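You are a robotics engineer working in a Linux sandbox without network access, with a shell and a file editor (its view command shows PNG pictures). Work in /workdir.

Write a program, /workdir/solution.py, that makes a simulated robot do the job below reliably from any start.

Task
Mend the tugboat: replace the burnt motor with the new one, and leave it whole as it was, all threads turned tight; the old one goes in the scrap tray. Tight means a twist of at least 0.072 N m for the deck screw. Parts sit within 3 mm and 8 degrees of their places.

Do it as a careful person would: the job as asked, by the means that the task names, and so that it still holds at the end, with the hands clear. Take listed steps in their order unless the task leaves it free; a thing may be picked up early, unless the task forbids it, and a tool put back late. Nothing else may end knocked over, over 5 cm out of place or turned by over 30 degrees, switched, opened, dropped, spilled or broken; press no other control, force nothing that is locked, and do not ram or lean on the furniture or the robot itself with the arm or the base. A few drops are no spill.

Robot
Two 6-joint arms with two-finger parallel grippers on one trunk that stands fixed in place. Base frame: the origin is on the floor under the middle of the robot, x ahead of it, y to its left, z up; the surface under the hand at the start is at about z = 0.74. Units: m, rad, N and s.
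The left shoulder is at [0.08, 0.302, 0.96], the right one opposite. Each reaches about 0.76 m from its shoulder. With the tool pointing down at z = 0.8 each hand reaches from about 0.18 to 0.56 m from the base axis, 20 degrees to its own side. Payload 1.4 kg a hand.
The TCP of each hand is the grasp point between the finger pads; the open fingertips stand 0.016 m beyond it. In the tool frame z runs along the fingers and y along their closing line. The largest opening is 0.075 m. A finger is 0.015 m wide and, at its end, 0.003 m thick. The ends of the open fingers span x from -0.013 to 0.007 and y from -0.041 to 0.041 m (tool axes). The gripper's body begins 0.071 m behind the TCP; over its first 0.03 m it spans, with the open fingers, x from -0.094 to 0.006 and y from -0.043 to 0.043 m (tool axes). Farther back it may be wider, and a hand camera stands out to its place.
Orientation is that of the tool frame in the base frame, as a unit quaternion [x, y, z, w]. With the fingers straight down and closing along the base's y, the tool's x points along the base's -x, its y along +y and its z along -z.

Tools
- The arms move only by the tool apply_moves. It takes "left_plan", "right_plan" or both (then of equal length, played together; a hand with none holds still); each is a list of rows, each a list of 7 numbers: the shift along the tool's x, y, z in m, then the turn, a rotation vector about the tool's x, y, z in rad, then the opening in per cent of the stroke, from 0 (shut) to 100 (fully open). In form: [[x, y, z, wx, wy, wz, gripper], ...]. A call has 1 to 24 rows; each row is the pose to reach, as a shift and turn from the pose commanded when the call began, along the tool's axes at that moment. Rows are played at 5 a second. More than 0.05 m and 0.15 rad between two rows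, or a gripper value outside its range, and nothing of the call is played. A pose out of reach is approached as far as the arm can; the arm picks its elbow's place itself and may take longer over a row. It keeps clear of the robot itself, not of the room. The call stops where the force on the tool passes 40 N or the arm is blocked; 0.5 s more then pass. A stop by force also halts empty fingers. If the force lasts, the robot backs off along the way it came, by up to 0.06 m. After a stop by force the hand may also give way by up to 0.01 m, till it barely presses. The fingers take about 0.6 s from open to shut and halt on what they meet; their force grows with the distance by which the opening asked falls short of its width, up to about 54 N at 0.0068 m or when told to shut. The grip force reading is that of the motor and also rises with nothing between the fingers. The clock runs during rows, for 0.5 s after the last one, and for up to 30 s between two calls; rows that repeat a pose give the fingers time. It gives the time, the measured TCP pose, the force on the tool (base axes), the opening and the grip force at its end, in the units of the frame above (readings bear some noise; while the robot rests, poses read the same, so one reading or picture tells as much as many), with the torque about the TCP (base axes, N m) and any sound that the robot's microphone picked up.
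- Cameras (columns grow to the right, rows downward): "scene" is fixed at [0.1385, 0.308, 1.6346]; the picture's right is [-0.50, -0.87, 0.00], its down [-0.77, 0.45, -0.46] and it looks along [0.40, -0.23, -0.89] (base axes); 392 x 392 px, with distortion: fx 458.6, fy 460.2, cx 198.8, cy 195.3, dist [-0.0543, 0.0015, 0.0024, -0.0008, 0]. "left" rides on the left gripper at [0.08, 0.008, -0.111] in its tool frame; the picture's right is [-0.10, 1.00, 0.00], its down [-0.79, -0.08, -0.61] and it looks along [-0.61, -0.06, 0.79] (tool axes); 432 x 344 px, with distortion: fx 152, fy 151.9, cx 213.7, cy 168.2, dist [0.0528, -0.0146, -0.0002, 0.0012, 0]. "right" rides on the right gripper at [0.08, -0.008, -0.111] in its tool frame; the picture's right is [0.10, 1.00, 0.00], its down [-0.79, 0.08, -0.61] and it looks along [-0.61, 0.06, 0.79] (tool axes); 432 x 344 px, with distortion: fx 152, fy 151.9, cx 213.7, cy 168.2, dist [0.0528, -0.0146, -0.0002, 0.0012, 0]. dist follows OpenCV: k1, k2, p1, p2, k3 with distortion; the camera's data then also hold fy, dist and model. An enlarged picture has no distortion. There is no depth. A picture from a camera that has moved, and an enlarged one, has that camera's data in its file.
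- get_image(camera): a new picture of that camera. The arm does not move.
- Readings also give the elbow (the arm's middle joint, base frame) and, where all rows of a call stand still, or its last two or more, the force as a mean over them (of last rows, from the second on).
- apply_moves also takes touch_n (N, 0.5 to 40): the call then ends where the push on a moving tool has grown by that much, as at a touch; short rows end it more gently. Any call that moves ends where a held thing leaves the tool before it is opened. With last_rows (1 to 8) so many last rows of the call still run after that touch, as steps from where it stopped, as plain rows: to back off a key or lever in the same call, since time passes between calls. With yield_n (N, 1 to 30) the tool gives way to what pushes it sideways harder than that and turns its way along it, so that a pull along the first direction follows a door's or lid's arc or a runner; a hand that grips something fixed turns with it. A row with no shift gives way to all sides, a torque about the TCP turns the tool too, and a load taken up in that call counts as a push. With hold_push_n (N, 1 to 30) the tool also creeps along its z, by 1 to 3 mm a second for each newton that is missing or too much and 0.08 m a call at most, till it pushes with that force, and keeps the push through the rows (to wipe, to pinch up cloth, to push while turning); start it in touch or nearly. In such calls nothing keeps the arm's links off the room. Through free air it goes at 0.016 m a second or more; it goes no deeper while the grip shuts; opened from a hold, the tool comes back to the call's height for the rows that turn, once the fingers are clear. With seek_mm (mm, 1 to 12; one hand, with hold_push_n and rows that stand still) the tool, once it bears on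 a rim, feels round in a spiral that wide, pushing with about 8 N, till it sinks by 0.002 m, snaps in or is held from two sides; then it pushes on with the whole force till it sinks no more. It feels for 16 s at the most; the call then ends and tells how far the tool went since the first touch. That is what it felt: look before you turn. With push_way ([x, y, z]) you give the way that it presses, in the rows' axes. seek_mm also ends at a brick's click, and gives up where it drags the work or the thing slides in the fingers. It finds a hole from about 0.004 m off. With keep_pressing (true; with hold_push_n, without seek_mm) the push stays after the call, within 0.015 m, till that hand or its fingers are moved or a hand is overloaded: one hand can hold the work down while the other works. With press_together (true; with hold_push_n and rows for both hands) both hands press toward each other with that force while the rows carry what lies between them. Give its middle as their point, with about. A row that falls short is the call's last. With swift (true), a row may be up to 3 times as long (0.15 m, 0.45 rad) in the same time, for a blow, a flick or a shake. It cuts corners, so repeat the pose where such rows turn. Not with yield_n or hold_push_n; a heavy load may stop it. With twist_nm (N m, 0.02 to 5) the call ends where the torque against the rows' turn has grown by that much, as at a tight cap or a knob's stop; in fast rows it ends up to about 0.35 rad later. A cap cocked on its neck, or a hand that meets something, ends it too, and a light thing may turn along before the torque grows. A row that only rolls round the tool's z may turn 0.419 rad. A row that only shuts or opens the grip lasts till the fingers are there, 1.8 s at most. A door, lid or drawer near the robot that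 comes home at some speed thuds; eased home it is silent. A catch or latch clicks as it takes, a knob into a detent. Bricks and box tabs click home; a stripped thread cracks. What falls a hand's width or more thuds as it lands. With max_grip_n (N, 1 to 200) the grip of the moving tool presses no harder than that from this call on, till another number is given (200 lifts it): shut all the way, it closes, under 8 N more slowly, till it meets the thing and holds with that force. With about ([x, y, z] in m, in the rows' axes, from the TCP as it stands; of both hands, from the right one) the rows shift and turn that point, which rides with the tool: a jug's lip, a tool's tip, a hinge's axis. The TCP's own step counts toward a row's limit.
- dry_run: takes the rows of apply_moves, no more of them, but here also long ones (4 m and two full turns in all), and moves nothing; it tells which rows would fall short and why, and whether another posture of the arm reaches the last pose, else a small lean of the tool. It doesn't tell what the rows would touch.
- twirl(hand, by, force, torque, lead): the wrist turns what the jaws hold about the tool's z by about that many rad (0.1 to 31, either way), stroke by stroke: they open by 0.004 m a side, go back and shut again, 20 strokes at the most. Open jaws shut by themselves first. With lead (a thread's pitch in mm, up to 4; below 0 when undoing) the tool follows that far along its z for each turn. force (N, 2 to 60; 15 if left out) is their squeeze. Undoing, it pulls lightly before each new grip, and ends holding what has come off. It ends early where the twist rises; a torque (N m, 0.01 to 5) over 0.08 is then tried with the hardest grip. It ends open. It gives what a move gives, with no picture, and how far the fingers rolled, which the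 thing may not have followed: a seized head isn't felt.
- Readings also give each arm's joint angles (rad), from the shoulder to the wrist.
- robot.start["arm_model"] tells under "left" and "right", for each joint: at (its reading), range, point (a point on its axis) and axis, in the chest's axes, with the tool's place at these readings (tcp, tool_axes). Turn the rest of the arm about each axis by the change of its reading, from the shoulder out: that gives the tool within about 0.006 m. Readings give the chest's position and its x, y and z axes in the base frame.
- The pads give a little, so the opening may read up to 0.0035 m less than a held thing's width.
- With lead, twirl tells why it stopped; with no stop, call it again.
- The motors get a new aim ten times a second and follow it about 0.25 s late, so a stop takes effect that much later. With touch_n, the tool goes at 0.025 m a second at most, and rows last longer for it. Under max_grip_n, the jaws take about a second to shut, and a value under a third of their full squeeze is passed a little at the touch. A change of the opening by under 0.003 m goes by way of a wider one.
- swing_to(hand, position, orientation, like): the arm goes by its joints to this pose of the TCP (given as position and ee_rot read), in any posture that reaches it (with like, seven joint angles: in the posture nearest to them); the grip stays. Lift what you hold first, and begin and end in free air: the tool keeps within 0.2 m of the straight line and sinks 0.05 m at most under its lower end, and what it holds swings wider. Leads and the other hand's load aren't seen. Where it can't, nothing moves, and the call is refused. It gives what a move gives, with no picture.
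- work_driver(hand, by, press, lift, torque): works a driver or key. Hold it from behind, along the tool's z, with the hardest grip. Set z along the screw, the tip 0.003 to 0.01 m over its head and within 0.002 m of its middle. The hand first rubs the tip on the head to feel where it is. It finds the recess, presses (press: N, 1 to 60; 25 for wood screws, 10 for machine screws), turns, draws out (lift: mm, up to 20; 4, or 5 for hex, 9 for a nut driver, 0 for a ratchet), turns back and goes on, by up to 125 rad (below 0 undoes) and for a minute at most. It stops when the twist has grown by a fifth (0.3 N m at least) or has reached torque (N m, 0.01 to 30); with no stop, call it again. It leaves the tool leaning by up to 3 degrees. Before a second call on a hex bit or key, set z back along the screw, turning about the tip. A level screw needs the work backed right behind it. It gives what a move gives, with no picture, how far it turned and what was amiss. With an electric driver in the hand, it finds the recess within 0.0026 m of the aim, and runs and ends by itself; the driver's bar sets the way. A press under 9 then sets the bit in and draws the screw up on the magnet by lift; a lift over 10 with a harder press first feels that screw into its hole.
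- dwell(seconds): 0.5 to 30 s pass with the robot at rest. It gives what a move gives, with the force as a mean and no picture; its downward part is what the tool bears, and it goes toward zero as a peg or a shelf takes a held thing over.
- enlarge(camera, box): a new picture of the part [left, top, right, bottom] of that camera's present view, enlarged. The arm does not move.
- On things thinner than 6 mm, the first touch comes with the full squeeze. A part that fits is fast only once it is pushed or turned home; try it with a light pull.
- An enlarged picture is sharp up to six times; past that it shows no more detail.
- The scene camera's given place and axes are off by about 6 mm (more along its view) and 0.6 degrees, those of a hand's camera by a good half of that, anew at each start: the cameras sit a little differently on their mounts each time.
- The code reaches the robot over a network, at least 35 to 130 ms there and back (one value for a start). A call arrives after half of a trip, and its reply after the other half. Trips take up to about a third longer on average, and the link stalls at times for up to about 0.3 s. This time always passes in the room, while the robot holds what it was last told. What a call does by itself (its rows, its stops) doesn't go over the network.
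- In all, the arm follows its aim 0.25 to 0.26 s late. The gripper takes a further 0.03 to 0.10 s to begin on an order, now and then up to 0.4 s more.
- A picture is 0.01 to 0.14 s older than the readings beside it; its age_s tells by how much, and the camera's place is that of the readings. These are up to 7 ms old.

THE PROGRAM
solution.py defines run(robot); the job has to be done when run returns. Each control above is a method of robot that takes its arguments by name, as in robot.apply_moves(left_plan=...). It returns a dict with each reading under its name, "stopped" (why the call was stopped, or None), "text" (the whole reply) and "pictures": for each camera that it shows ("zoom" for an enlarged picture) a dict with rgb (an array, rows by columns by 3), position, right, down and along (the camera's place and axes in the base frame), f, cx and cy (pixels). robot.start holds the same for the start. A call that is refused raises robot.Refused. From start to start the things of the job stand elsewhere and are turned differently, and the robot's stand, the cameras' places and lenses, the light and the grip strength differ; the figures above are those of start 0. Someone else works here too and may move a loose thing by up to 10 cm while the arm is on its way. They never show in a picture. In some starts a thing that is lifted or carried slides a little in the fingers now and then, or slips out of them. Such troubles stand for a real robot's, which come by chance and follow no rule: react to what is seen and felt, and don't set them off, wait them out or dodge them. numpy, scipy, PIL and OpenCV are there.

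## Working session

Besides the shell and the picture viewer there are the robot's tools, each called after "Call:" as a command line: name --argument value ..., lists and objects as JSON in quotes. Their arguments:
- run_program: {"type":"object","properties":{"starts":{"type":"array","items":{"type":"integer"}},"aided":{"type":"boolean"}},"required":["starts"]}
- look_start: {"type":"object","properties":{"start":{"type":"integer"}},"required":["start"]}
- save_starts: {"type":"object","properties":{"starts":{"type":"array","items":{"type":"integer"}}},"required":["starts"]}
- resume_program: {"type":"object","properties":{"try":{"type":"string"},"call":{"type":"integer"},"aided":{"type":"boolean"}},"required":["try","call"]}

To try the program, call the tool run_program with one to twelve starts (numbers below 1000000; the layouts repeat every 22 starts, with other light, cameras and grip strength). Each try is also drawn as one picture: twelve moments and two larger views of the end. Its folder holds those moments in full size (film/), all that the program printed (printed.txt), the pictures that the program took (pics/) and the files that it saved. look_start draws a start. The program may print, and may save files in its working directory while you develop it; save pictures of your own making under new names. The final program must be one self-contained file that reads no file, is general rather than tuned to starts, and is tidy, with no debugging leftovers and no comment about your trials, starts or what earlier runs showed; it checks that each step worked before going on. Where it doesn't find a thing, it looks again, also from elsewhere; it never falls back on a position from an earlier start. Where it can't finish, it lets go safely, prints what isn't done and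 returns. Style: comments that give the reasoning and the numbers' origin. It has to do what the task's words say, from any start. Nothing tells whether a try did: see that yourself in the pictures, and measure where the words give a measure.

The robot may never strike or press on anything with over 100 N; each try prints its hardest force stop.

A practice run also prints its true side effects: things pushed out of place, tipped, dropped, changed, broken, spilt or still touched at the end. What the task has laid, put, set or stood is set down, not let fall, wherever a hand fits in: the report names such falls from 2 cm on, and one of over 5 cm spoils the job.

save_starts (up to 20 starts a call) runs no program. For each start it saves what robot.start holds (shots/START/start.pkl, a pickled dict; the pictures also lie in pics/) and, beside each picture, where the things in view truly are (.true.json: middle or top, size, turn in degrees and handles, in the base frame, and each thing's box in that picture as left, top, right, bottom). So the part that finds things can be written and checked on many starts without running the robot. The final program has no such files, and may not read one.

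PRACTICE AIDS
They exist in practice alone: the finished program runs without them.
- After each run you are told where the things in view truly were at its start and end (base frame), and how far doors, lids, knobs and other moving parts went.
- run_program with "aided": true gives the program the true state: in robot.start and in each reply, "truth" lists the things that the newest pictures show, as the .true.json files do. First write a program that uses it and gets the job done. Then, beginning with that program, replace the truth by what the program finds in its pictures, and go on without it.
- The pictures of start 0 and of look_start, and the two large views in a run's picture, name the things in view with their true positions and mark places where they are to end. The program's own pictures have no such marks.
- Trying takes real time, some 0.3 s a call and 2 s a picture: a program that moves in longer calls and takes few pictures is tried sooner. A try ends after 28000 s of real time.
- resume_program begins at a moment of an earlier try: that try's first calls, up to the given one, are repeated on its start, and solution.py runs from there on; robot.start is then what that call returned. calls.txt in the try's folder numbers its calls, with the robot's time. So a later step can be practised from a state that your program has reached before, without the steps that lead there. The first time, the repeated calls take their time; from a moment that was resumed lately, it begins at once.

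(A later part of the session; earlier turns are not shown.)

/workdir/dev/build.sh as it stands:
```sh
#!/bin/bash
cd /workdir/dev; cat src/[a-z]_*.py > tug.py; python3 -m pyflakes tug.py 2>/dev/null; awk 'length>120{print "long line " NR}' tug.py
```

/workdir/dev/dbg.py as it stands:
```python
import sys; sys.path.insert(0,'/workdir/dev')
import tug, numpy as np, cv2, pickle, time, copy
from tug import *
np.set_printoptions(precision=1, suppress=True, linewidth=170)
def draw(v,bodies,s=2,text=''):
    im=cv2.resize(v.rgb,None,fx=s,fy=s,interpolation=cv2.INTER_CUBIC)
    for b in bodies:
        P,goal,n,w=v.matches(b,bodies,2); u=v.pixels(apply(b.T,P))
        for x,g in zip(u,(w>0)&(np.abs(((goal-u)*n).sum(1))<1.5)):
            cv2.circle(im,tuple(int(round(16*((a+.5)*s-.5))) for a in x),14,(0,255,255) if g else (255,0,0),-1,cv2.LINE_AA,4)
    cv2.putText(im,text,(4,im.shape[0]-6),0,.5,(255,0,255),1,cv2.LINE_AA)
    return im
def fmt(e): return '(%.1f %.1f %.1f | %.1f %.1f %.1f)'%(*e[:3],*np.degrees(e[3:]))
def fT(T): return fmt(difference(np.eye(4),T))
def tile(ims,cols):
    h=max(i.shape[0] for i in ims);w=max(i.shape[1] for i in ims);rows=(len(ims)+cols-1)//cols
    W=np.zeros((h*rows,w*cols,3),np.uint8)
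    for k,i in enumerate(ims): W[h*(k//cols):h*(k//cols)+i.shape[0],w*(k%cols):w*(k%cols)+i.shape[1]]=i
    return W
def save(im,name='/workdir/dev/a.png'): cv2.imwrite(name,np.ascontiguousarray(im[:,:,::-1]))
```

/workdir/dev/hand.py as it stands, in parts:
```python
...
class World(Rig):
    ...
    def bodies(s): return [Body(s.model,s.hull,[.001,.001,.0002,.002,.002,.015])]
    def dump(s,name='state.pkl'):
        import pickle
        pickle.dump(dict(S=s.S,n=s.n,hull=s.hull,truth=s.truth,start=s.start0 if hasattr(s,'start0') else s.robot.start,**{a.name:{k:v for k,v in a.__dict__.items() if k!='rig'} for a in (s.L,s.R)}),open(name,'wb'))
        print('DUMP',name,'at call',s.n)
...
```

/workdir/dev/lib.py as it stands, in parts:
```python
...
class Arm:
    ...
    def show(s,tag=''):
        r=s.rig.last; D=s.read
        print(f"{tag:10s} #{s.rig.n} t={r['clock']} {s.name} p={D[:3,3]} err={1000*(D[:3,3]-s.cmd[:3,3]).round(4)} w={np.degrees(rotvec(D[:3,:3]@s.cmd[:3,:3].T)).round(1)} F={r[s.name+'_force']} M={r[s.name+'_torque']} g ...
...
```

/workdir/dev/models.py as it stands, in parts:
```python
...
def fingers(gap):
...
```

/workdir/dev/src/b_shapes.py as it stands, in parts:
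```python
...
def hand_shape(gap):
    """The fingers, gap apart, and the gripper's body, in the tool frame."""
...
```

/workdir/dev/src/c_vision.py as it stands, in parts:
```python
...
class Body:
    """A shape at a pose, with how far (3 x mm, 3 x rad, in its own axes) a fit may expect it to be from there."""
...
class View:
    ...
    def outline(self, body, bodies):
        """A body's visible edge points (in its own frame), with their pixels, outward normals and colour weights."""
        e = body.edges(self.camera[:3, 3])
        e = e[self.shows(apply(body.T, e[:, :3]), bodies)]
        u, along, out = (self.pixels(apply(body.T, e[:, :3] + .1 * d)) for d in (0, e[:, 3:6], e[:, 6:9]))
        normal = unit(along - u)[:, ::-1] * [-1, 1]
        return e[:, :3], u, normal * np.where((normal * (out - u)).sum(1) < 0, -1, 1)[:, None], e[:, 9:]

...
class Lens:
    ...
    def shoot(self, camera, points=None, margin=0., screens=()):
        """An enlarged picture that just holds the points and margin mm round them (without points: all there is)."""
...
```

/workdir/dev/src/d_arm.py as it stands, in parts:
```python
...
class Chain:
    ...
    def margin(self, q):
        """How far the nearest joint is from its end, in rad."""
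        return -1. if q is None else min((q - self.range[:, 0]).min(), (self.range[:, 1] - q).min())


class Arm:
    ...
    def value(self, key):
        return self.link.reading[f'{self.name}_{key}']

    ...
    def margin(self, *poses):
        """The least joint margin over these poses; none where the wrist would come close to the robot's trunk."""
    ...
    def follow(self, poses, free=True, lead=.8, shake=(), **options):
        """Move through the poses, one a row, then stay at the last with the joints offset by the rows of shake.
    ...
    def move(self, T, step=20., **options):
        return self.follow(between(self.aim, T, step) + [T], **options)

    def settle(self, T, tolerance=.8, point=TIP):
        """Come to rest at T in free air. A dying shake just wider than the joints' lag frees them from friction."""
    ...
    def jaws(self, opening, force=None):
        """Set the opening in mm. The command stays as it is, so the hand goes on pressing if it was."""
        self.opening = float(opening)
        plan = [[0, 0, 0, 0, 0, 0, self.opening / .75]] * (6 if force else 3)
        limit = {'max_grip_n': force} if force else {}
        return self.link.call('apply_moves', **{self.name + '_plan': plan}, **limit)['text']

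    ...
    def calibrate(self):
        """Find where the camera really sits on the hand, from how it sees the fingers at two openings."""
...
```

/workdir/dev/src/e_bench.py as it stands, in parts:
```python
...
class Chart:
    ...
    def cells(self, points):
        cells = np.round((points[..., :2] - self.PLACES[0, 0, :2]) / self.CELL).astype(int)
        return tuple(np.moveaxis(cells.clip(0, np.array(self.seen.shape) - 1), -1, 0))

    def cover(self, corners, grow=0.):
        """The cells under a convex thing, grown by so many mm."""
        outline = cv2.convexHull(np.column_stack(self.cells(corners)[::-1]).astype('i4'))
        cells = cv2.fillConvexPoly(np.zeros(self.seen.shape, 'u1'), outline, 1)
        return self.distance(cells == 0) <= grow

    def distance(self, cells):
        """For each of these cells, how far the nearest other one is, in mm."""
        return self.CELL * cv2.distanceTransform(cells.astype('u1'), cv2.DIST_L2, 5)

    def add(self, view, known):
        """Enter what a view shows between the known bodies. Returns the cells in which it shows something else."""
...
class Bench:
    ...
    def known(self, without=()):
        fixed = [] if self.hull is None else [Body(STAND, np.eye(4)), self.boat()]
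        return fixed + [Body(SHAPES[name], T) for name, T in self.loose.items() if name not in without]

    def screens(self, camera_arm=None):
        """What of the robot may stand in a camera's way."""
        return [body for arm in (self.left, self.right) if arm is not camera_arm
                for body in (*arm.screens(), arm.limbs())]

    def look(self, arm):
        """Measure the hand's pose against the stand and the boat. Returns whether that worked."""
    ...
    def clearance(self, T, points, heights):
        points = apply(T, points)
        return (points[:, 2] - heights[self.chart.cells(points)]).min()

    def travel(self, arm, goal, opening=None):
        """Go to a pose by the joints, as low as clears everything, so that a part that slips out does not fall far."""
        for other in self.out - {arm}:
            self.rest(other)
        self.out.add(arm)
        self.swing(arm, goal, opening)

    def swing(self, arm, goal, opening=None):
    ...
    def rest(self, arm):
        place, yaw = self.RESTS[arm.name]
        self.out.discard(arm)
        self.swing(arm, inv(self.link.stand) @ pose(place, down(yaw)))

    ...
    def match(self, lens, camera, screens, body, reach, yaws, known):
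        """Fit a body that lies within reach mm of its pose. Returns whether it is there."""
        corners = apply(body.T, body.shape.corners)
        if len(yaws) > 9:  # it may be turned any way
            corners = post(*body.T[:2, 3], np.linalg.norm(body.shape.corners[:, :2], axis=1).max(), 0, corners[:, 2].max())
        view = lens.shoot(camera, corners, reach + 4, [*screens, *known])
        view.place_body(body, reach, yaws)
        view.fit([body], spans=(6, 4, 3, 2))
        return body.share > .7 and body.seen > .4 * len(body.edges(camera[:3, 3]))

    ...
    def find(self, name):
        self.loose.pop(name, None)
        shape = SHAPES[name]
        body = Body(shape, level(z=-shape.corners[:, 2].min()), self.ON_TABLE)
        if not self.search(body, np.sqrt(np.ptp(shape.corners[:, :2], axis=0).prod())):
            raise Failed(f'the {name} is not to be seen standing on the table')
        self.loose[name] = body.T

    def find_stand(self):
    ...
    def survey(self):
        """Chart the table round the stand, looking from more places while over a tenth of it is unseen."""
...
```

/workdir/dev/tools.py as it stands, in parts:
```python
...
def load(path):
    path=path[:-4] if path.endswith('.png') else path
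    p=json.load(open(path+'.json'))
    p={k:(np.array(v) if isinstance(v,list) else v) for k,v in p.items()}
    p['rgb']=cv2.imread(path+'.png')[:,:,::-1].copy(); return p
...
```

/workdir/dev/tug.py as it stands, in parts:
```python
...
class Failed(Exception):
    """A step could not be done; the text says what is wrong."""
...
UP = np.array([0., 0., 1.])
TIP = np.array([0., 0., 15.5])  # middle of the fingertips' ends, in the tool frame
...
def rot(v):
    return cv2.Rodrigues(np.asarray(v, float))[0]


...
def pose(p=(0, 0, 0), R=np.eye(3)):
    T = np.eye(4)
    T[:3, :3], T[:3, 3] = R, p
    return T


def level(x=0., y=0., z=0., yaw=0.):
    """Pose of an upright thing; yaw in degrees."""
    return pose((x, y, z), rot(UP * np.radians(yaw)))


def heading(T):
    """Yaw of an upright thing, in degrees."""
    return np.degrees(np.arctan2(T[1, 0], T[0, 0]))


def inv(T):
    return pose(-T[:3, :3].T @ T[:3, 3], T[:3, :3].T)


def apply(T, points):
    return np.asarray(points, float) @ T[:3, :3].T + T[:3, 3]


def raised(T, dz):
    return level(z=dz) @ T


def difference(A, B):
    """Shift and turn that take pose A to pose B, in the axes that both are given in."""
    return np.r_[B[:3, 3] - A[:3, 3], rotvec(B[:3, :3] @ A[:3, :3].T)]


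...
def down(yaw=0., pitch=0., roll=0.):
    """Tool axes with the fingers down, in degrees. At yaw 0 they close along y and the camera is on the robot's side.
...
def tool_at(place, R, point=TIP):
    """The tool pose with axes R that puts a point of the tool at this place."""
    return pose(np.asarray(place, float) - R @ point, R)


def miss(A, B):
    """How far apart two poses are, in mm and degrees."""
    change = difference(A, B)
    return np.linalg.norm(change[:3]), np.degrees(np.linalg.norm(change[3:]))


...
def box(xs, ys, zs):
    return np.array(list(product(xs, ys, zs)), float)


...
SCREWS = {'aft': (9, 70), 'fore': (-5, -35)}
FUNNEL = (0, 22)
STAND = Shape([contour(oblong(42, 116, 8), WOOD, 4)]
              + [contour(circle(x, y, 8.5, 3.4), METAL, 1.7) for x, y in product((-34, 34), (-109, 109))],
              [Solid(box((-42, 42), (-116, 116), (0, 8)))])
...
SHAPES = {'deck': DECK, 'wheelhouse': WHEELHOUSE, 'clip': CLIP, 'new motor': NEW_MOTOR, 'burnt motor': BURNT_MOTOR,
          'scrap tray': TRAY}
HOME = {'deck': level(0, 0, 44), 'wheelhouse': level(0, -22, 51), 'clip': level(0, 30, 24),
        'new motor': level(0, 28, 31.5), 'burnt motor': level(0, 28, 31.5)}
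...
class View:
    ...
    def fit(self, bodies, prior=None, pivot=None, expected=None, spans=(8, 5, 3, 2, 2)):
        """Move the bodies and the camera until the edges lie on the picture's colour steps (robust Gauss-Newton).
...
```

View /workdir/dev/a.png

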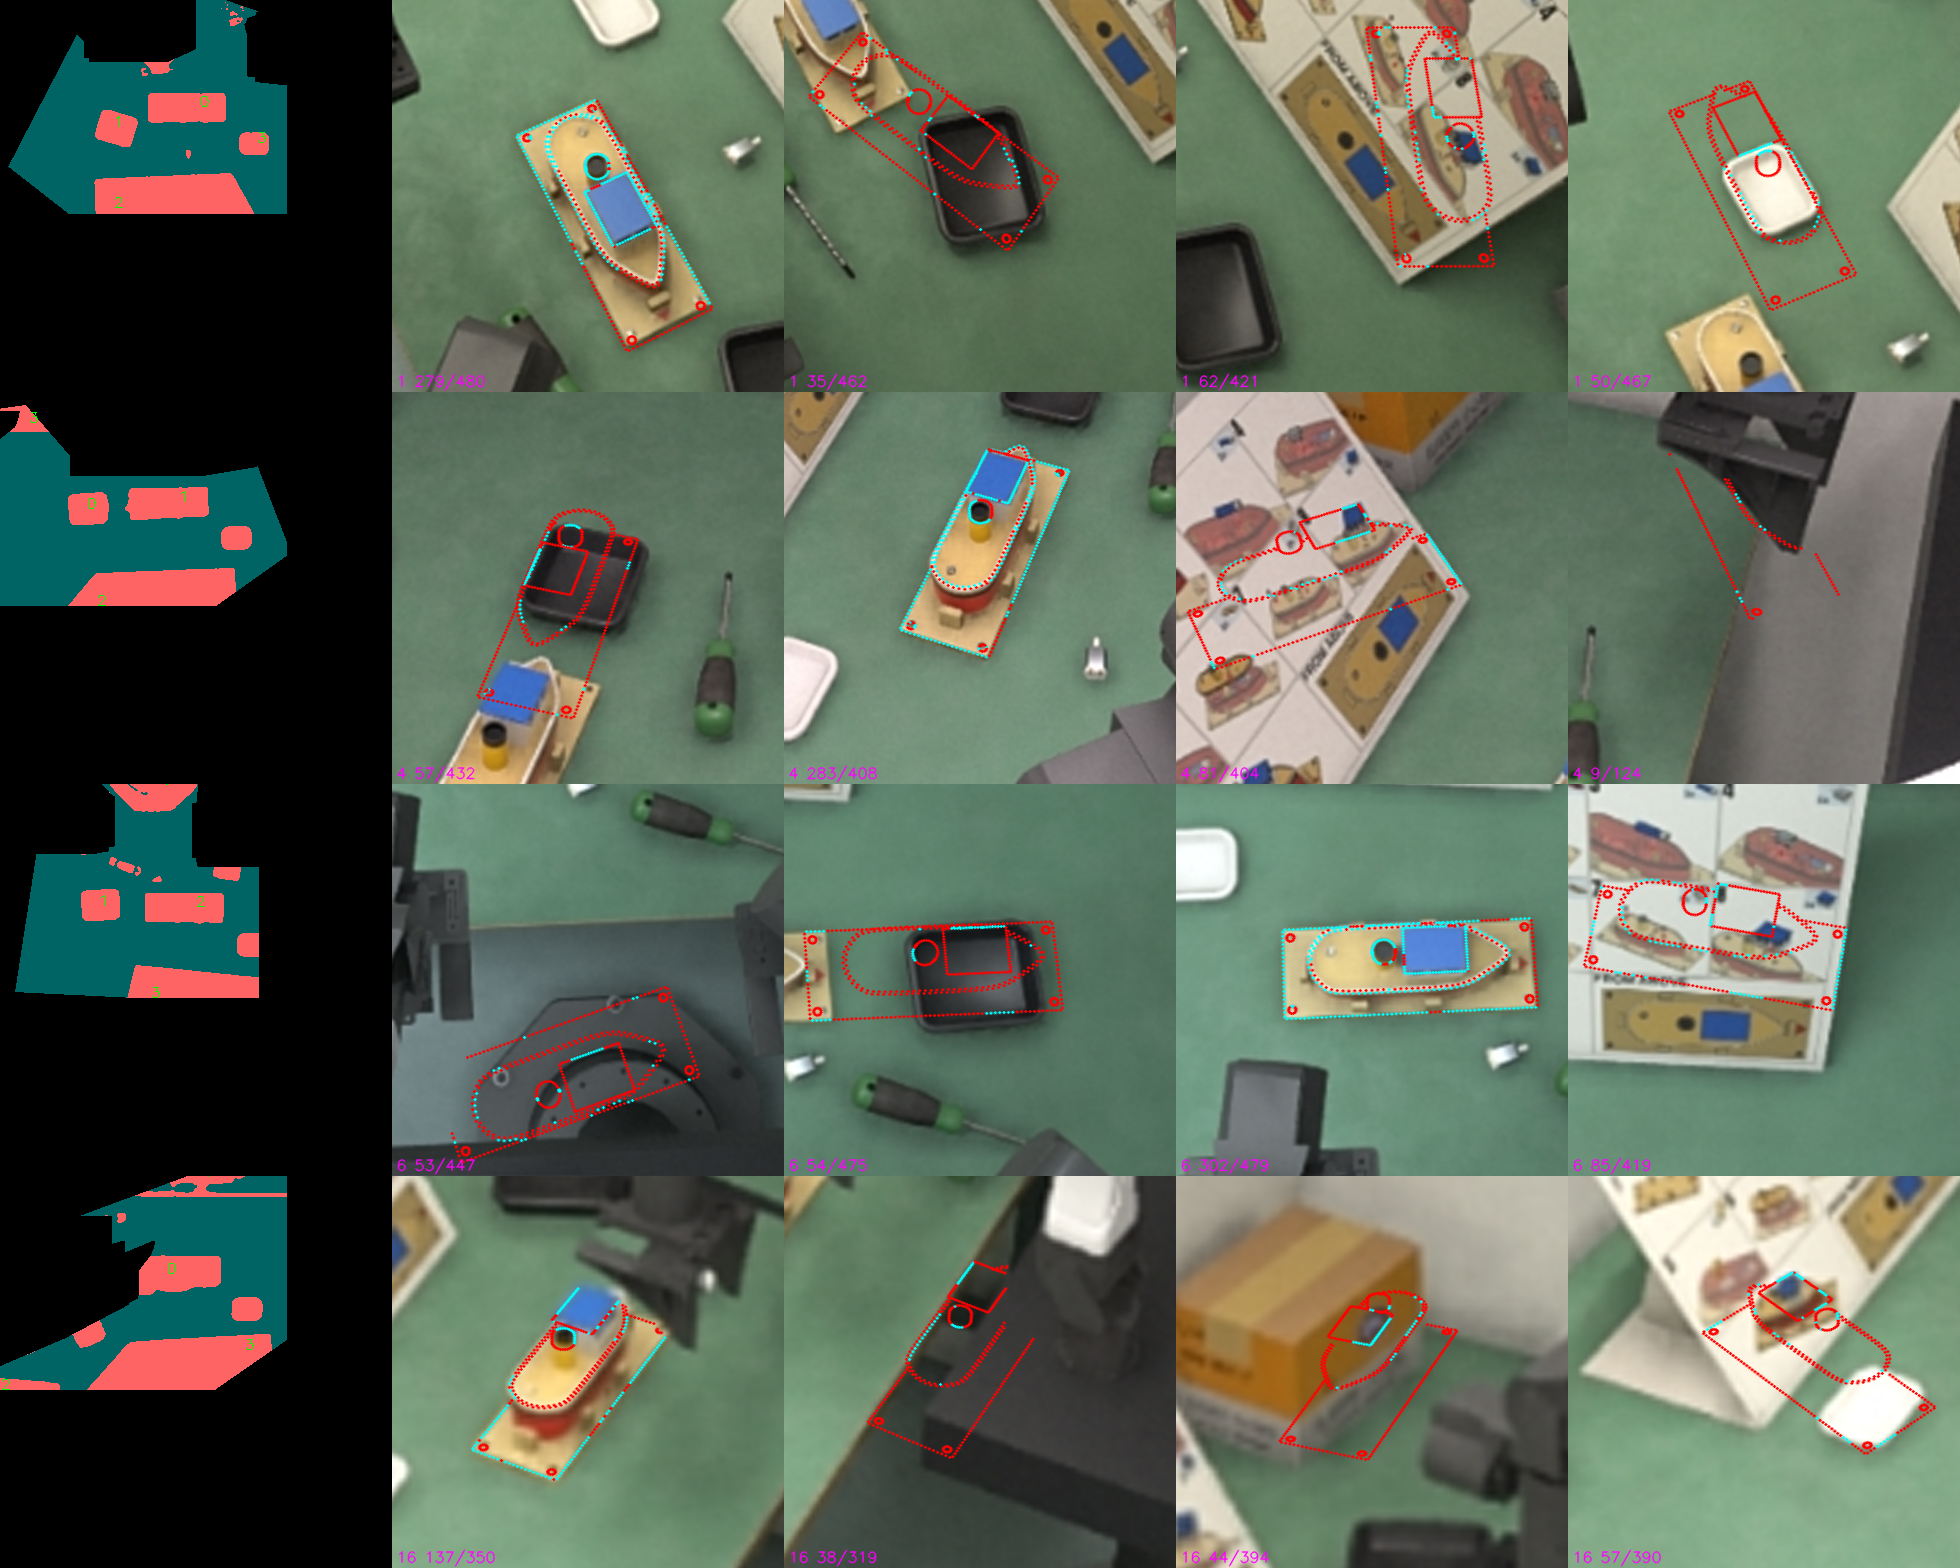

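```bash
cd /workdir/dev/src; sed -i 's/return body.share > .7 and/return body.share > .55 and/' e_bench.py
cat > f_parts.py <<'E'
# ------------------------------------------------------------------------------------------------- handling the parts

class Grip:
    """How a part is held: the fingertips' place on it, its width there, the opening, the force and the hand's axes."""

    def __init__(self, place, width, opening, force, axes):
        self.width, self.opening, self.force = width, opening, force
        self.poses = [tool_at(place, down(*a)) for a in axes]  # of the tool, in the part's frame


MOTOR_GRIP = Grip((0, 0, -4), 20, 32, 25, [(90, 0), (90, -10), *((-90, pitch) for pitch in (10, 20, 30))])
GRIPS = {'wheelhouse': Grip((0, 0, 17), 39, 56, 25, [(90, -20), (90, -10), (90, -30), (-90, 20)]),
         'deck': Grip((*FUNNEL, 23), 20, 36, 30, [(0, 20), (0, 30)]),
         'clip': Grip((0, 0, 9), 26, 35, 20, [(90, 0), (90, -10), (-90, 15)]),
         'new motor': MOTOR_GRIP, 'burnt motor': MOTOR_GRIP}


def backed(T, distance):
    """The tool pose drawn back along its fingers."""
    return T @ pose((0, 0, -distance))


class Handler(Bench):
    """Takes parts off the boat, lays them down, picks them up and puts them on."""

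    def aim_at(self, arm, goal):
        """Come to rest at a pose near the boat that may depend on what the looks show."""
        for _ in range(4):
            arm.settle(goal())
            seen = self.look(arm)
            if seen and np.linalg.norm(apply(arm.true, TIP) - apply(goal(), TIP)) < 1.2:
                return
        if not seen:
            raise Failed(f'the {arm.name} hand does not make out the boat')

    def hold_boat(self, place):
        """Press the right hand's shut fingertips on the boat, leaning far over to leave room for the left hand."""
        arm = self.right
        choices = [tool_at(apply(self.hull, place), down(yaw, lean) @ rot(UP * np.pi / 2))
                   for yaw, lean in ((60, 55), (50, 55), (70, 55), (60, 62), (60, 48))]
        T = next((T for T in choices if arm.margin(T, raised(T, 45)) > .05), None)
        if T is None:
            raise Failed('the right hand does not reach the boat')
        self.out.discard(arm)
        self.swing(arm, backed(raised(T, 35), 25), 0)
        self.look(arm)
        arm.move(raised(T, 15), 10)
        self.look(arm)
        self.aim_at(arm, lambda: raised(T, 10))
        arm.move(raised(T, -4), 3, free=False, lead=0)  # at 2.4 N/mm, and after the joints' friction: about 6 N

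    def release_boat(self):
        arm = self.right
        arm.move(raised(arm.aim, 15), 5)
        arm.move(backed(raised(arm.aim, 25), 25), 10)
        self.rest(arm)

    def close_on(self, arm, name, where):
        """Shut the fingers on a part that stands at this pose. Returns whether they hold it."""
        grip = GRIPS[name]
        arm.jaws(0, grip.force)
        if abs(arm.gap - grip.width) > 3.5:
            arm.jaws(grip.opening)
            return False
        arm.load = name, inv(arm.true) @ where
        return True

    def check_load(self, arm, spread=(2, 2, 2, .03, .03, .06)):
        """Measure how the part sits in the fingers. Returns whether it is still there."""
        name, T = arm.load
        body = Body(SHAPES[name], T, spread)
        view = arm.lens.shoot(arm.eye, apply(T, body.shape.corners), 10, [Body(hand_shape(arm.gap), np.eye(4))])
        view.fit([body], spans=(14, 9, 6, 4, 3, 2))
        if abs(arm.gap - GRIPS[name].width) > 3.5:
            arm.load = None
        elif body.share > .4:
            arm.load = name, body.T
        return arm.load is not None

    def take_off(self, name, hold=None):
        """Pull a part straight up off the boat with the left hand."""
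        arm, grip = self.left, GRIPS[name]
        G = next((G for G in grip.poses if arm.margin(HOME[name] @ G, raised(HOME[name] @ G, 40)) > .03), None)
        if G is None:
            raise Failed(f'the left hand does not reach the {name}')

        def goal(height=0):
            return raised(self.hull @ HOME[name] @ G, height)
        self.travel(arm, goal(45), grip.opening)
        self.look(arm)
        if hold:
            self.hold_boat(hold)
        self.aim_at(arm, lambda: goal(24))
        arm.move(goal(), 5, free=False)
        self.look(arm)
        if not self.close_on(arm, name, self.hull @ HOME[name]):
            raise Failed(f'the fingers did not get hold of the {name}')
        self.fitted.remove(name)
        arm.move(goal(14), 2, free=False)
        arm.move(goal(36), 5, free=False)
        self.check_load(arm)
        if hold:
            self.release_boat()
        self.look(arm)

    def parking(self, arm, name, turns=(0, 20, -20, 45, -45, 90, -90)):
        """Poses on the bare mat at which the hand can set its load down, the nearest to the boat first."""
        shape, G, heights = SHAPES[name], inv(arm.load[1]), self.heights()
        free = self.chart.bare.copy()
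        for body in self.known():
            free &= ~self.chart.cover(apply(body.T, body.shape.corners), 0 if body.shape is STAND else 22)
        room = self.chart.distance(free)
        points = np.r_[shape.corners, box((-18, 0, 18), (-18, 0, 18), (0,)) + G[:3, 3]]
        spots = [(np.hypot(x, y - 40) + abs(turn), x, y, turn)
                 for x, y, turn in product(range(-190, 150, 12), range(-220, 250, 12), turns)]
        for _, x, y, turn in sorted(spots):
            T = level(x, y, -shape.corners[:, 2].min(), turn)
            if (room[self.chart.cells(apply(T, points))].min() > 14
                    and self.clearance(raised(T @ G, 1), arm.outline(), heights) > -3
                    and arm.margin(T @ G, raised(T @ G, 40)) > .08):
                yield T

    def lay_down(self, arm, T):
        """Lower the load from just above until it stands at T, let go and rise."""
        name, G = arm.load[0], inv(arm.load[1])
        arm.move(raised(T @ G, 8), 6)
        arm.move(raised(T @ G, -3), 2, free=False)
        self.loose[name], arm.load = level(*(arm.true @ inv(G))[:2, 3], T[2, 3], heading(arm.true @ inv(G))), None
        arm.jaws(GRIPS[name].opening)
        arm.move(raised(arm.aim, 10), 4)
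        arm.move(raised(arm.aim, 30), 10)

    def park(self, arm):
        name, chosen = arm.load[0], None
        for _ in range(5):
            T = next(self.parking(arm, name), None)
            if T is None:
                raise Failed(f'there is no room to put the {name} down')
            if chosen is not None and miss(T, chosen)[0] < 30:
                break
            chosen = T
            self.travel(arm, raised(T @ inv(arm.load[1]), 35))
            self.look(arm)
            self.chart.add(arm.shoot(screens=self.screens(arm)), self.known())
        arm.move(raised(T @ inv(arm.load[1]), 35))
        self.lay_down(arm, T)

E
cat > g_job.py <<'E'
# ------------------------------------------------------------------------------------------------------------ the job

class Job(Handler):
    SCREW_PITCH = 20  # degrees of lean that keep the fingers' slanted backs off the funnel
    SCREW_POINT = TIP + (3, 0, 0)  # of the leaning fingertips, the part that comes lowest

    def begin(self):
        for arm in (self.right, self.left):
            self.rest(arm)
        self.find_stand()
        for arm in (self.right, self.left):
            arm.calibrate()
        self.survey()
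        for name in ('scrap tray', 'new motor'):
            self.find(name)

    def on_screw(self, screw, yaw, z):
        return tool_at(apply(self.hull, (*SCREWS[screw], z)), down(yaw, self.SCREW_PITCH), self.SCREW_POINT)

    def stroke_range(self, screw):
        """The yaws between which the left hand can turn about a screw, at most 150 degrees apart."""
        good = [yaw for yaw in range(-120, 91, 5) if self.left.margin(self.on_screw(screw, yaw, 56)) > .1]
        runs = np.split(good, np.flatnonzero(np.diff(good) > 5) + 1)
        best = max(runs, key=len)
        if len(best) < 13:
            raise Failed(f'the left hand cannot turn the {screw} screw')
        spare = max(0, np.ptp(best) - 150) / 2
        return best[0] + spare, best[-1] - spare

    def arc(self, screw, start, end, z0, z1):
        n = int(np.ceil(abs(end - start) / 8))
        return [self.on_screw(screw, start + (end - start) * k / n, z0 + (z1 - z0) * k / n) for k in range(1, n + 1)]

    def undo(self, screw):
        arm = self.left
        start, end = self.stroke_range(screw)
        self.travel(arm, self.on_screw(screw, end, 95), 24)
        self.look(arm)
        self.aim_at(arm, lambda: self.on_screw(screw, end, 66))
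        turned = 0
        while turned < 2000:
            z = 53.3 + min(turned, 1800) / 1800 * 2.5
            arm.follow(self.arc(screw, end, start, 64, 64))
            self.aim_at(arm, lambda: self.on_screw(screw, start, 62))
            arm.move(self.on_screw(screw, start, z), 4, free=False)
            arm.jaws(0, 25)
            held = arm.gap > 6
            if held:
                arm.follow(self.arc(screw, start, end, z, z + .3), free=False)
                turned += end - start - 3
            self.note(screw, turned, held)
            arm.jaws(24)
            arm.move(raised(arm.aim, 9), 5, free=False)

    def note(self, *a):
        pass

    def steps(self):
        return [('find the boat, the tray and the new motor', self.begin),
                ('take the wheelhouse off', lambda: (self.take_off('wheelhouse', (0, -62, 52)), self.park(self.left))),
                ('undo the aft screw', lambda: self.undo('aft')),
                ('undo the fore screw', lambda: self.undo('fore')),
                ('take the deck off', lambda: (self.take_off('deck'), self.park(self.left))),
                ]
E
../build.sh
cat > /workdir/dev/devrun.py <<'E'
"""development wrapper: logs, overlays, snapshots"""
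from dbg import *
import traceback, os
class Spy:
    def __init__(s,robot,n=0): s.r=robot; s.start=robot.start; s.n=n; s.truth={}; s.Refused=robot.Refused; s.note(robot.start); s.pics=0
    def note(s,r):
        T=r.get('truth') or []
        for name in {t['name'] for t in T if 'centre' in t}: s.truth[name]=[dict(t,at=s.n) for t in T if t['name']==name and 'centre' in t]
    def __getattr__(s,name):
        f=getattr(s.r,name)
        def g(**k):
            r=f(**k); s.note(r)
            if name in('enlarge','get_image'): s.pics+=1
            else: s.n+=1
            for l in r['text'].split('\n'):
                if any(w in l for w in ('heard','out of reach','would meet','stopped','left the')): print(f'   #{s.n} ! {l[:200]}')
            return r
        return g
J=None; K=[0]; DEPTH=[0]
def spy(): return J.link.robot
def where(*names):
    for n,ts in spy().truth.items():
        if any(x in n for x in names):
            for t in sorted(ts,key=lambda t:t['centre'][1]):
                h=spy().truth.get('_origin')
                print(f"   T@{t['at']}",n,apply(inv(J.link.stand),1000*np.array(t['centre'])),'yaw',t['yaw'],'tilt',t['tilt'],np.array(t['foot_top_z'])*1000-740)
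def state(arm,tag=''):
    print(f'   #{spy().n} {tag} {arm.name} tip',apply(arm.true,TIP),'off',fmt(difference(arm.aim,arm.true)),'F',np.array(arm.value('force')),'M',np.round(arm.value('torque'),2).tolist(),'gap %.1f ff %.1f'%(arm.gap,arm.value('finger_force')))
def hook(cls,name,after):
    f=getattr(cls,name)
    def g(s,*a,**k):
        r=f(s,*a,**k); after(s,r,*a,**k); return r
    setattr(cls,name,g)
def trace(cls,*names):
    for name in names:
        if not hasattr(cls,name): continue
        def mk(f,name):
            def g(s,*a,**k):
                print(f'#{spy().n} '+'.'*DEPTH[0]+name,*[x.name if isinstance(x,Arm) else fT(x) if np.shape(x)==(4,4) else x for x in a if not callable(x)])
                DEPTH[0]+=1
                try: return f(s,*a,**k)
                finally: DEPTH[0]-=1
            return g
        setattr(cls,name,mk(getattr(cls,name),name))
def onfit(v,r,bodies,*a,**k):
    K[0]+=1; txt=' '.join(f'{b.matched}/{b.seen}' for b in bodies)
    cv2.imwrite(f'v{K[0]:03d}.jpg',draw(v,bodies,1.5,f'v{K[0]} #{spy().n} {txt}')[:,:,::-1],[1,88])
    pickle.dump((v.rgb,v.f,v.centre,v.camera,[b.T for b in bodies]),open(f'v{K[0]:03d}.pkl','wb'))
    print(f'      v{K[0]} {txt} cam',fmt(r[0]),'body',fT(bodies[-1].T))
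def install():
    hook(View,'fit',onfit)
    hook(Arm,'calibrate',lambda s,r: print('   eye',s.name,s.eye[:3,3]))
    hook(Arm,'jaws',lambda s,r,*a,**k: state(s,'jaws'))
    hook(Arm,'move',lambda s,r,*a,**k: state(s,'move'))
    hook(Arm,'settle',lambda s,r,*a,**k: state(s,'settle'))
    trace(Job,'travel','rest','find','find_stand','survey','hold_boat','release_boat','take_off','park','lay_down','pick_up','put_on','undo','tighten','check_load','scrap','fetch')
    Job.note=lambda s,*a: (print('   NOTE',*a),where('screw'))
def snapshot(tag):
    r=J.link.robot; J.link.robot=None
    pickle.dump((J,r.n,r.truth),open(f'snap_{tag}.pkl','wb')); J.link.robot=r
    print(f'SNAP {tag} at call {r.n} pics {r.pics} clock',J.link.reading.get('clock'))
def start(robot):
    global J
    install(); J=Job(Spy(robot)); return J
def resume(robot,run,tag):
    global J
    install(); J,n,truth=pickle.load(open(f'/workdir/runs/{run}/snap_{tag}.pkl','rb')); J.link.robot=Spy(robot,n); J.link.robot.truth=truth
    return J
def steps(first=0,last=99):
    try:
        for k,(text,f) in enumerate(J.steps()):
            if first<=k<=last:
                print('=====',k,text); f(); snapshot(k)
                where('hull','deck','wheelhouse','motor','clip','scrap')
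        return True
    except Exception: traceback.print_exc(file=sys.stdout); snapshot('fail')
    finally: chartpic()
def chartpic():
    h=J.heights(); save(cv2.resize(np.dstack([np.clip(h*2.5,0,255),J.chart.bare*120,~J.chart.seen*150]).astype('u1')[::-1,::-1],None,fx=2,fy=2,interpolation=0),'chart.png')
E
cat > /workdir/solution.py <<'E'
import sys; sys.path.insert(0,'/workdir/dev')
import devrun as D
def run(robot):
    D.start(robot); D.steps(0,1)
E
head -20 /workdir/runs/020_start0/calls.txt
```

```text
long line 747
long line 931
1 1.0 s apply_moves
2 2.0 s apply_moves
3 4.0 s apply_moves
4 4.1 s enlarge
5 6.1 s apply_moves
6 6.2 s enlarge
7 8.2 s apply_moves
8 8.3 s enlarge
9 10.5 s apply_moves
10 10.6 s enlarge
11 14.0 s apply_moves
12 14.1 s enlarge
13 16.1 s apply_moves
14 16.1 s enlarge
15 17.4 s apply_moves
16 18.6 s apply_moves
17 19.8 s apply_moves
18 21.0 s apply_moves
19 22.2 s apply_moves
20 23.4 s apply_moves
```

Call:
run_program --starts '[0,3,6,16]' --aided true

```text
start 0: the program ran to its end; ended at 0 s after 0 calls; force stops 0; side effects: none; picture: runs/022_start0/film.png
truly, at the start (base frame, m): tugboat hull middle [0.415, 0.176, 0.775], turned -90.0 degrees; new motor middle [0.506, 0.098, 0.748], turned 62.0 degrees; boat deck middle [0.415, 0.176, 0.805], turned -90.0 degrees; wheelhouse middle [0.415, 0.154, 0.808], turned -90.0 degrees; scrap tray top [0.48, -0.028, 0.744], turned -88.0 degrees; cross screwdriver middle [0.303, 0.042, 0.755], turned -109.0 degrees; screw tray middle [0.525, 0.38, 0.746], turned -90.0 degrees; scrap tray middle [0.48, -0.028, 0.752], turned -88.0 degrees; tugboat leaflet middle [0.707, 0.152, 0.873], turned -99.0 degrees
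truly, at the end (base frame, m): tugboat hull middle [0.415, 0.176, 0.775], turned -90.0 degrees; new motor middle [0.506, 0.098, 0.748], turned 62.0 degrees; boat deck middle [0.415, 0.176, 0.805], turned -90.0 degrees; wheelhouse middle [0.415, 0.154, 0.808], turned -90.0 degrees; scrap tray top [0.48, -0.028, 0.744], turned -88.0 degrees; cross screwdriver middle [0.303, 0.042, 0.755], turned -109.0 degrees; screw tray middle [0.525, 0.38, 0.746], turned -90.0 degrees; scrap tray middle [0.48, -0.028, 0.752], turned -88.0 degrees; tugboat leaflet middle [0.707, 0.152, 0.873], turned -99.0 degrees
===== 0 find the boat, the tray and the new motor
#0 rest right
/workdir/dev/tug.py:764: RuntimeWarning: overflow encountered in multiply
  return self.CELL * cv2.distanceTransform(cells.astype('u1'), cv2.DIST_L2, 5)
/workdir/dev/tug.py:842: RuntimeWarning: invalid value encountered in multiply
  leaflet = 2.7 * self.chart.distance(~bare) * (self.chart.PLACES[..., 0] > 60)
Traceback (most recent call last):
  File "/workdir/dev/devrun.py", line 73, in steps
    print('=====',k,text); f(); snapshot(k)
                           ~^^
  File "/workdir/dev/tug.py", line 1129, in begin
    self.rest(arm)
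    ~~~~~~~~~^^^^^
  File "/workdir/dev/devrun.py", line 41, in g
    try: return f(s,*a,**k)
                ~^^^^^^^^^^
  File "/workdir/dev/tug.py", line 883, in rest
    self.swing(arm, inv(self.link.stand) @ pose(place, down(yaw)))
    ~~~~~~~~~~^^^^^^^^^^^^^^^^^^^^^^^^^^^^^^^^^^^^^^^^^^^^^^^^^^^^
  File "/workdir/dev/tug.py", line 872, in swing
    raise Failed(f'there is no clear way for the {arm.name} hand')
tug.Failed: there is no clear way for the right hand
SNAP fail at call 0 pics 0 clock 0.0
/workdir/dev/devrun.py:79: RuntimeWarning: invalid value encountered in cast
  h=J.heights(); save(cv2.resize(np.dstack([np.clip(h*2.5,0,255),J.chart.bare*120,~J.chart.seen*150]).astype('u1')[::-1,::-1],None,fx=2,fy=2,interpolation=0),'chart.png')

start 3: the program ran to its end; ended at 0 s after 0 calls; force stops 0; side effects: none; picture: runs/022_start3/film.png
truly, at the start (base frame, m): tugboat hull middle [0.465, 0.026, 0.775], turned -90.0 degrees; new motor middle [0.589, -0.247, 0.748], turned 83.0 degrees; boat deck middle [0.465, 0.026, 0.805], turned -90.0 degrees; wheelhouse middle [0.465, 0.004, 0.808], turned -90.0 degrees; scrap tray top [0.457, -0.22, 0.744], turned 42.0 degrees; cross screwdriver middle [0.315, -0.195, 0.755], turned -107.0 degrees; scrap tray middle [0.457, -0.22, 0.752], turned 42.0 degrees
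truly, at the end (base frame, m): tugboat hull middle [0.465, 0.026, 0.775], turned -90.0 degrees; new motor middle [0.589, -0.247, 0.748], turned 83.0 degrees; boat deck middle [0.465, 0.026, 0.805], turned -90.0 degrees; wheelhouse middle [0.465, 0.004, 0.808], turned -90.0 degrees; scrap tray top [0.457, -0.22, 0.744], turned 42.0 degrees; cross screwdriver middle [0.315, -0.195, 0.755], turned -107.0 degrees; scrap tray middle [0.457, -0.22, 0.752], turned 42.0 degrees
===== 0 find the boat, the tray and the new motor
#0 rest right
/workdir/dev/tug.py:764: RuntimeWarning: overflow encountered in multiply
  return self.CELL * cv2.distanceTransform(cells.astype('u1'), cv2.DIST_L2, 5)
/workdir/dev/tug.py:842: RuntimeWarning: invalid value encountered in multiply
  leaflet = 2.7 * self.chart.distance(~bare) * (self.chart.PLACES[..., 0] > 60)
Traceback (most recent call last):
  File "/workdir/dev/devrun.py", line 73, in steps
    print('=====',k,text); f(); snapshot(k)
                           ~^^
  File "/workdir/dev/tug.py", line 1129, in begin
    self.rest(arm)
    ~~~~~~~~~^^^^^
  File "/workdir/dev/devrun.py", line 41, in g
    try: return f(s,*a,**k)
                ~^^^^^^^^^^
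  File "/workdir/dev/tug.py", line 883, in rest
    self.swing(arm, inv(self.link.stand) @ pose(place, down(yaw)))
    ~~~~~~~~~~^^^^^^^^^^^^^^^^^^^^^^^^^^^^^^^^^^^^^^^^^^^^^^^^^^^^
  File "/workdir/dev/tug.py", line 872, in swing
    raise Failed(f'there is no clear way for the {arm.name} hand')
tug.Failed: there is no clear way for the right hand
SNAP fail at call 0 pics 0 clock 0.0
/workdir/dev/devrun.py:79: RuntimeWarning: invalid value encountered in cast
  h=J.heights(); save(cv2.resize(np.dstack([np.clip(h*2.5,0,255),J.chart.bare*120,~J.chart.seen*150]).astype('u1')[::-1,::-1],None,fx=2,fy=2,interpolation=0),'chart.png')

start 6: the program ran to its end; ended at 0 s after 0 calls; force stops 0; side effects: none; picture: runs/022_start6/film.png
truly, at the start (base frame, m): tugboat hull middle [0.565, 0.176, 0.775], turned -90.0 degrees; new motor middle [0.481, 0.088, 0.748], turned -73.0 degrees; boat deck middle [0.565, 0.176, 0.805], turned -90.0 degrees; wheelhouse middle [0.565, 0.154, 0.808], turned -90.0 degrees; scrap tray top [0.555, -0.072, 0.744], turned -87.0 degrees; cross screwdriver middle [0.423, -0.049, 0.755], turned -110.0 degrees; scrap tray middle [0.555, -0.072, 0.752], turned -87.0 degrees
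truly, at the end (base frame, m): tugboat hull middle [0.565, 0.176, 0.775], turned -90.0 degrees; new motor middle [0.481, 0.088, 0.748], turned -73.0 degrees; boat deck middle [0.565, 0.176, 0.805], turned -90.0 degrees; wheelhouse middle [0.565, 0.154, 0.808], turned -90.0 degrees; scrap tray top [0.555, -0.072, 0.744], turned -87.0 degrees; cross screwdriver middle [0.423, -0.049, 0.755], turned -110.0 degrees; scrap tray middle [0.555, -0.072, 0.752], turned -87.0 degrees
===== 0 find the boat, the tray and the new motor
#0 rest right
/workdir/dev/tug.py:764: RuntimeWarning: overflow encountered in multiply
  return self.CELL * cv2.distanceTransform(cells.astype('u1'), cv2.DIST_L2, 5)
/workdir/dev/tug.py:842: RuntimeWarning: invalid value encountered in multiply
  leaflet = 2.7 * self.chart.distance(~bare) * (self.chart.PLACES[..., 0] > 60)
Traceback (most recent call last):
  File "/workdir/dev/devrun.py", line 73, in steps
    print('=====',k,text); f(); snapshot(k)
                           ~^^
  File "/workdir/dev/tug.py", line 1129, in begin
    self.rest(arm)
    ~~~~~~~~~^^^^^
  File "/workdir/dev/devrun.py", line 41, in g
    try: return f(s,*a,**k)
                ~^^^^^^^^^^
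  File "/workdir/dev/tug.py", line 883, in rest
    self.swing(arm, inv(self.link.stand) @ pose(place, down(yaw)))
    ~~~~~~~~~~^^^^^^^^^^^^^^^^^^^^^^^^^^^^^^^^^^^^^^^^^^^^^^^^^^^^
  File "/workdir/dev/tug.py", line 872, in swing
    raise Failed(f'there is no clear way for the {arm.name} hand')
tug.Failed: there is no clear way for the right hand
SNAP fail at call 0 pics 0 clock 0.0
/workdir/dev/devrun.py:79: RuntimeWarning: invalid value encountered in cast
  h=J.heights(); save(cv2.resize(np.dstack([np.clip(h*2.5,0,255),J.chart.bare*120,~J.chart.seen*150]).astype('u1')[::-1,::-1],None,fx=2,fy=2,interpolation=0),'chart.png')

start 16: the program ran to its end; ended at 0 s after 0 calls; force stops 0; side effects: none; picture: runs/022_start16/film.png
truly, at the start (base frame, m): tugboat hull middle [0.465, 0.176, 0.775], turned -90.0 degrees; new motor middle [0.434, -0.011, 0.748], turned 18.0 degrees; boat deck middle [0.465, 0.176, 0.805], turned -90.0 degrees; wheelhouse middle [0.465, 0.154, 0.808], turned -90.0 degrees; scrap tray top [0.625, -0.084, 0.744], turned 24.0 degrees; cross screwdriver middle [0.31, -0.082, 0.755], turned -85.0 degrees; screw tray middle [0.575, 0.38, 0.746], turned -90.0 degrees; scrap tray middle [0.625, -0.084, 0.752], turned 24.0 degrees
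truly, at the end (base frame, m): tugboat hull middle [0.465, 0.176, 0.775], turned -90.0 degrees; new motor middle [0.434, -0.011, 0.748], turned 18.0 degrees; boat deck middle [0.465, 0.176, 0.805], turned -90.0 degrees; wheelhouse middle [0.465, 0.154, 0.808], turned -90.0 degrees; scrap tray top [0.625, -0.084, 0.744], turned 24.0 degrees; cross screwdriver middle [0.31, -0.082, 0.755], turned -85.0 degrees; screw tray middle [0.575, 0.38, 0.746], turned -90.0 degrees; scrap tray middle [0.625, -0.084, 0.752], turned 24.0 degrees
===== 0 find the boat, the tray and the new motor
#0 rest right
/workdir/dev/tug.py:764: RuntimeWarning: overflow encountered in multiply
  return self.CELL * cv2.distanceTransform(cells.astype('u1'), cv2.DIST_L2, 5)
/workdir/dev/tug.py:842: RuntimeWarning: invalid value encountered in multiply
  leaflet = 2.7 * self.chart.distance(~bare) * (self.chart.PLACES[..., 0] > 60)
Traceback (most recent call last):
  File "/workdir/dev/devrun.py", line 73, in steps
    print('=====',k,text); f(); snapshot(k)
                           ~^^
  File "/workdir/dev/tug.py", line 1129, in begin
    self.rest(arm)
    ~~~~~~~~~^^^^^
  File "/workdir/dev/devrun.py", line 41, in g
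    try: return f(s,*a,**k)
                ~^^^^^^^^^^
  File "/workdir/dev/tug.py", line 883, in rest
    self.swing(arm, inv(self.link.stand) @ pose(place, down(yaw)))
    ~~~~~~~~~~^^^^^^^^^^^^^^^^^^^^^^^^^^^^^^^^^^^^^^^^^^^^^^^^^^^^
  File "/workdir/dev/tug.py", line 872, in swing
    raise Failed(f'there is no clear way for the {arm.name} hand')
tug.Failed: there is no clear way for the right hand
SNAP fail at call 0 pics 0 clock 0.0
/workdir/dev/devrun.py:79: RuntimeWarning: invalid value encountered in cast
  h=J.heights(); save(cv2.resize(np.dstack([np.clip(h*2.5,0,255),J.chart.bare*120,~J.chart.seen*150]).astype('u1')[::-1,::-1],None,fx=2,fy=2,interpolation=0),'chart.png')
```

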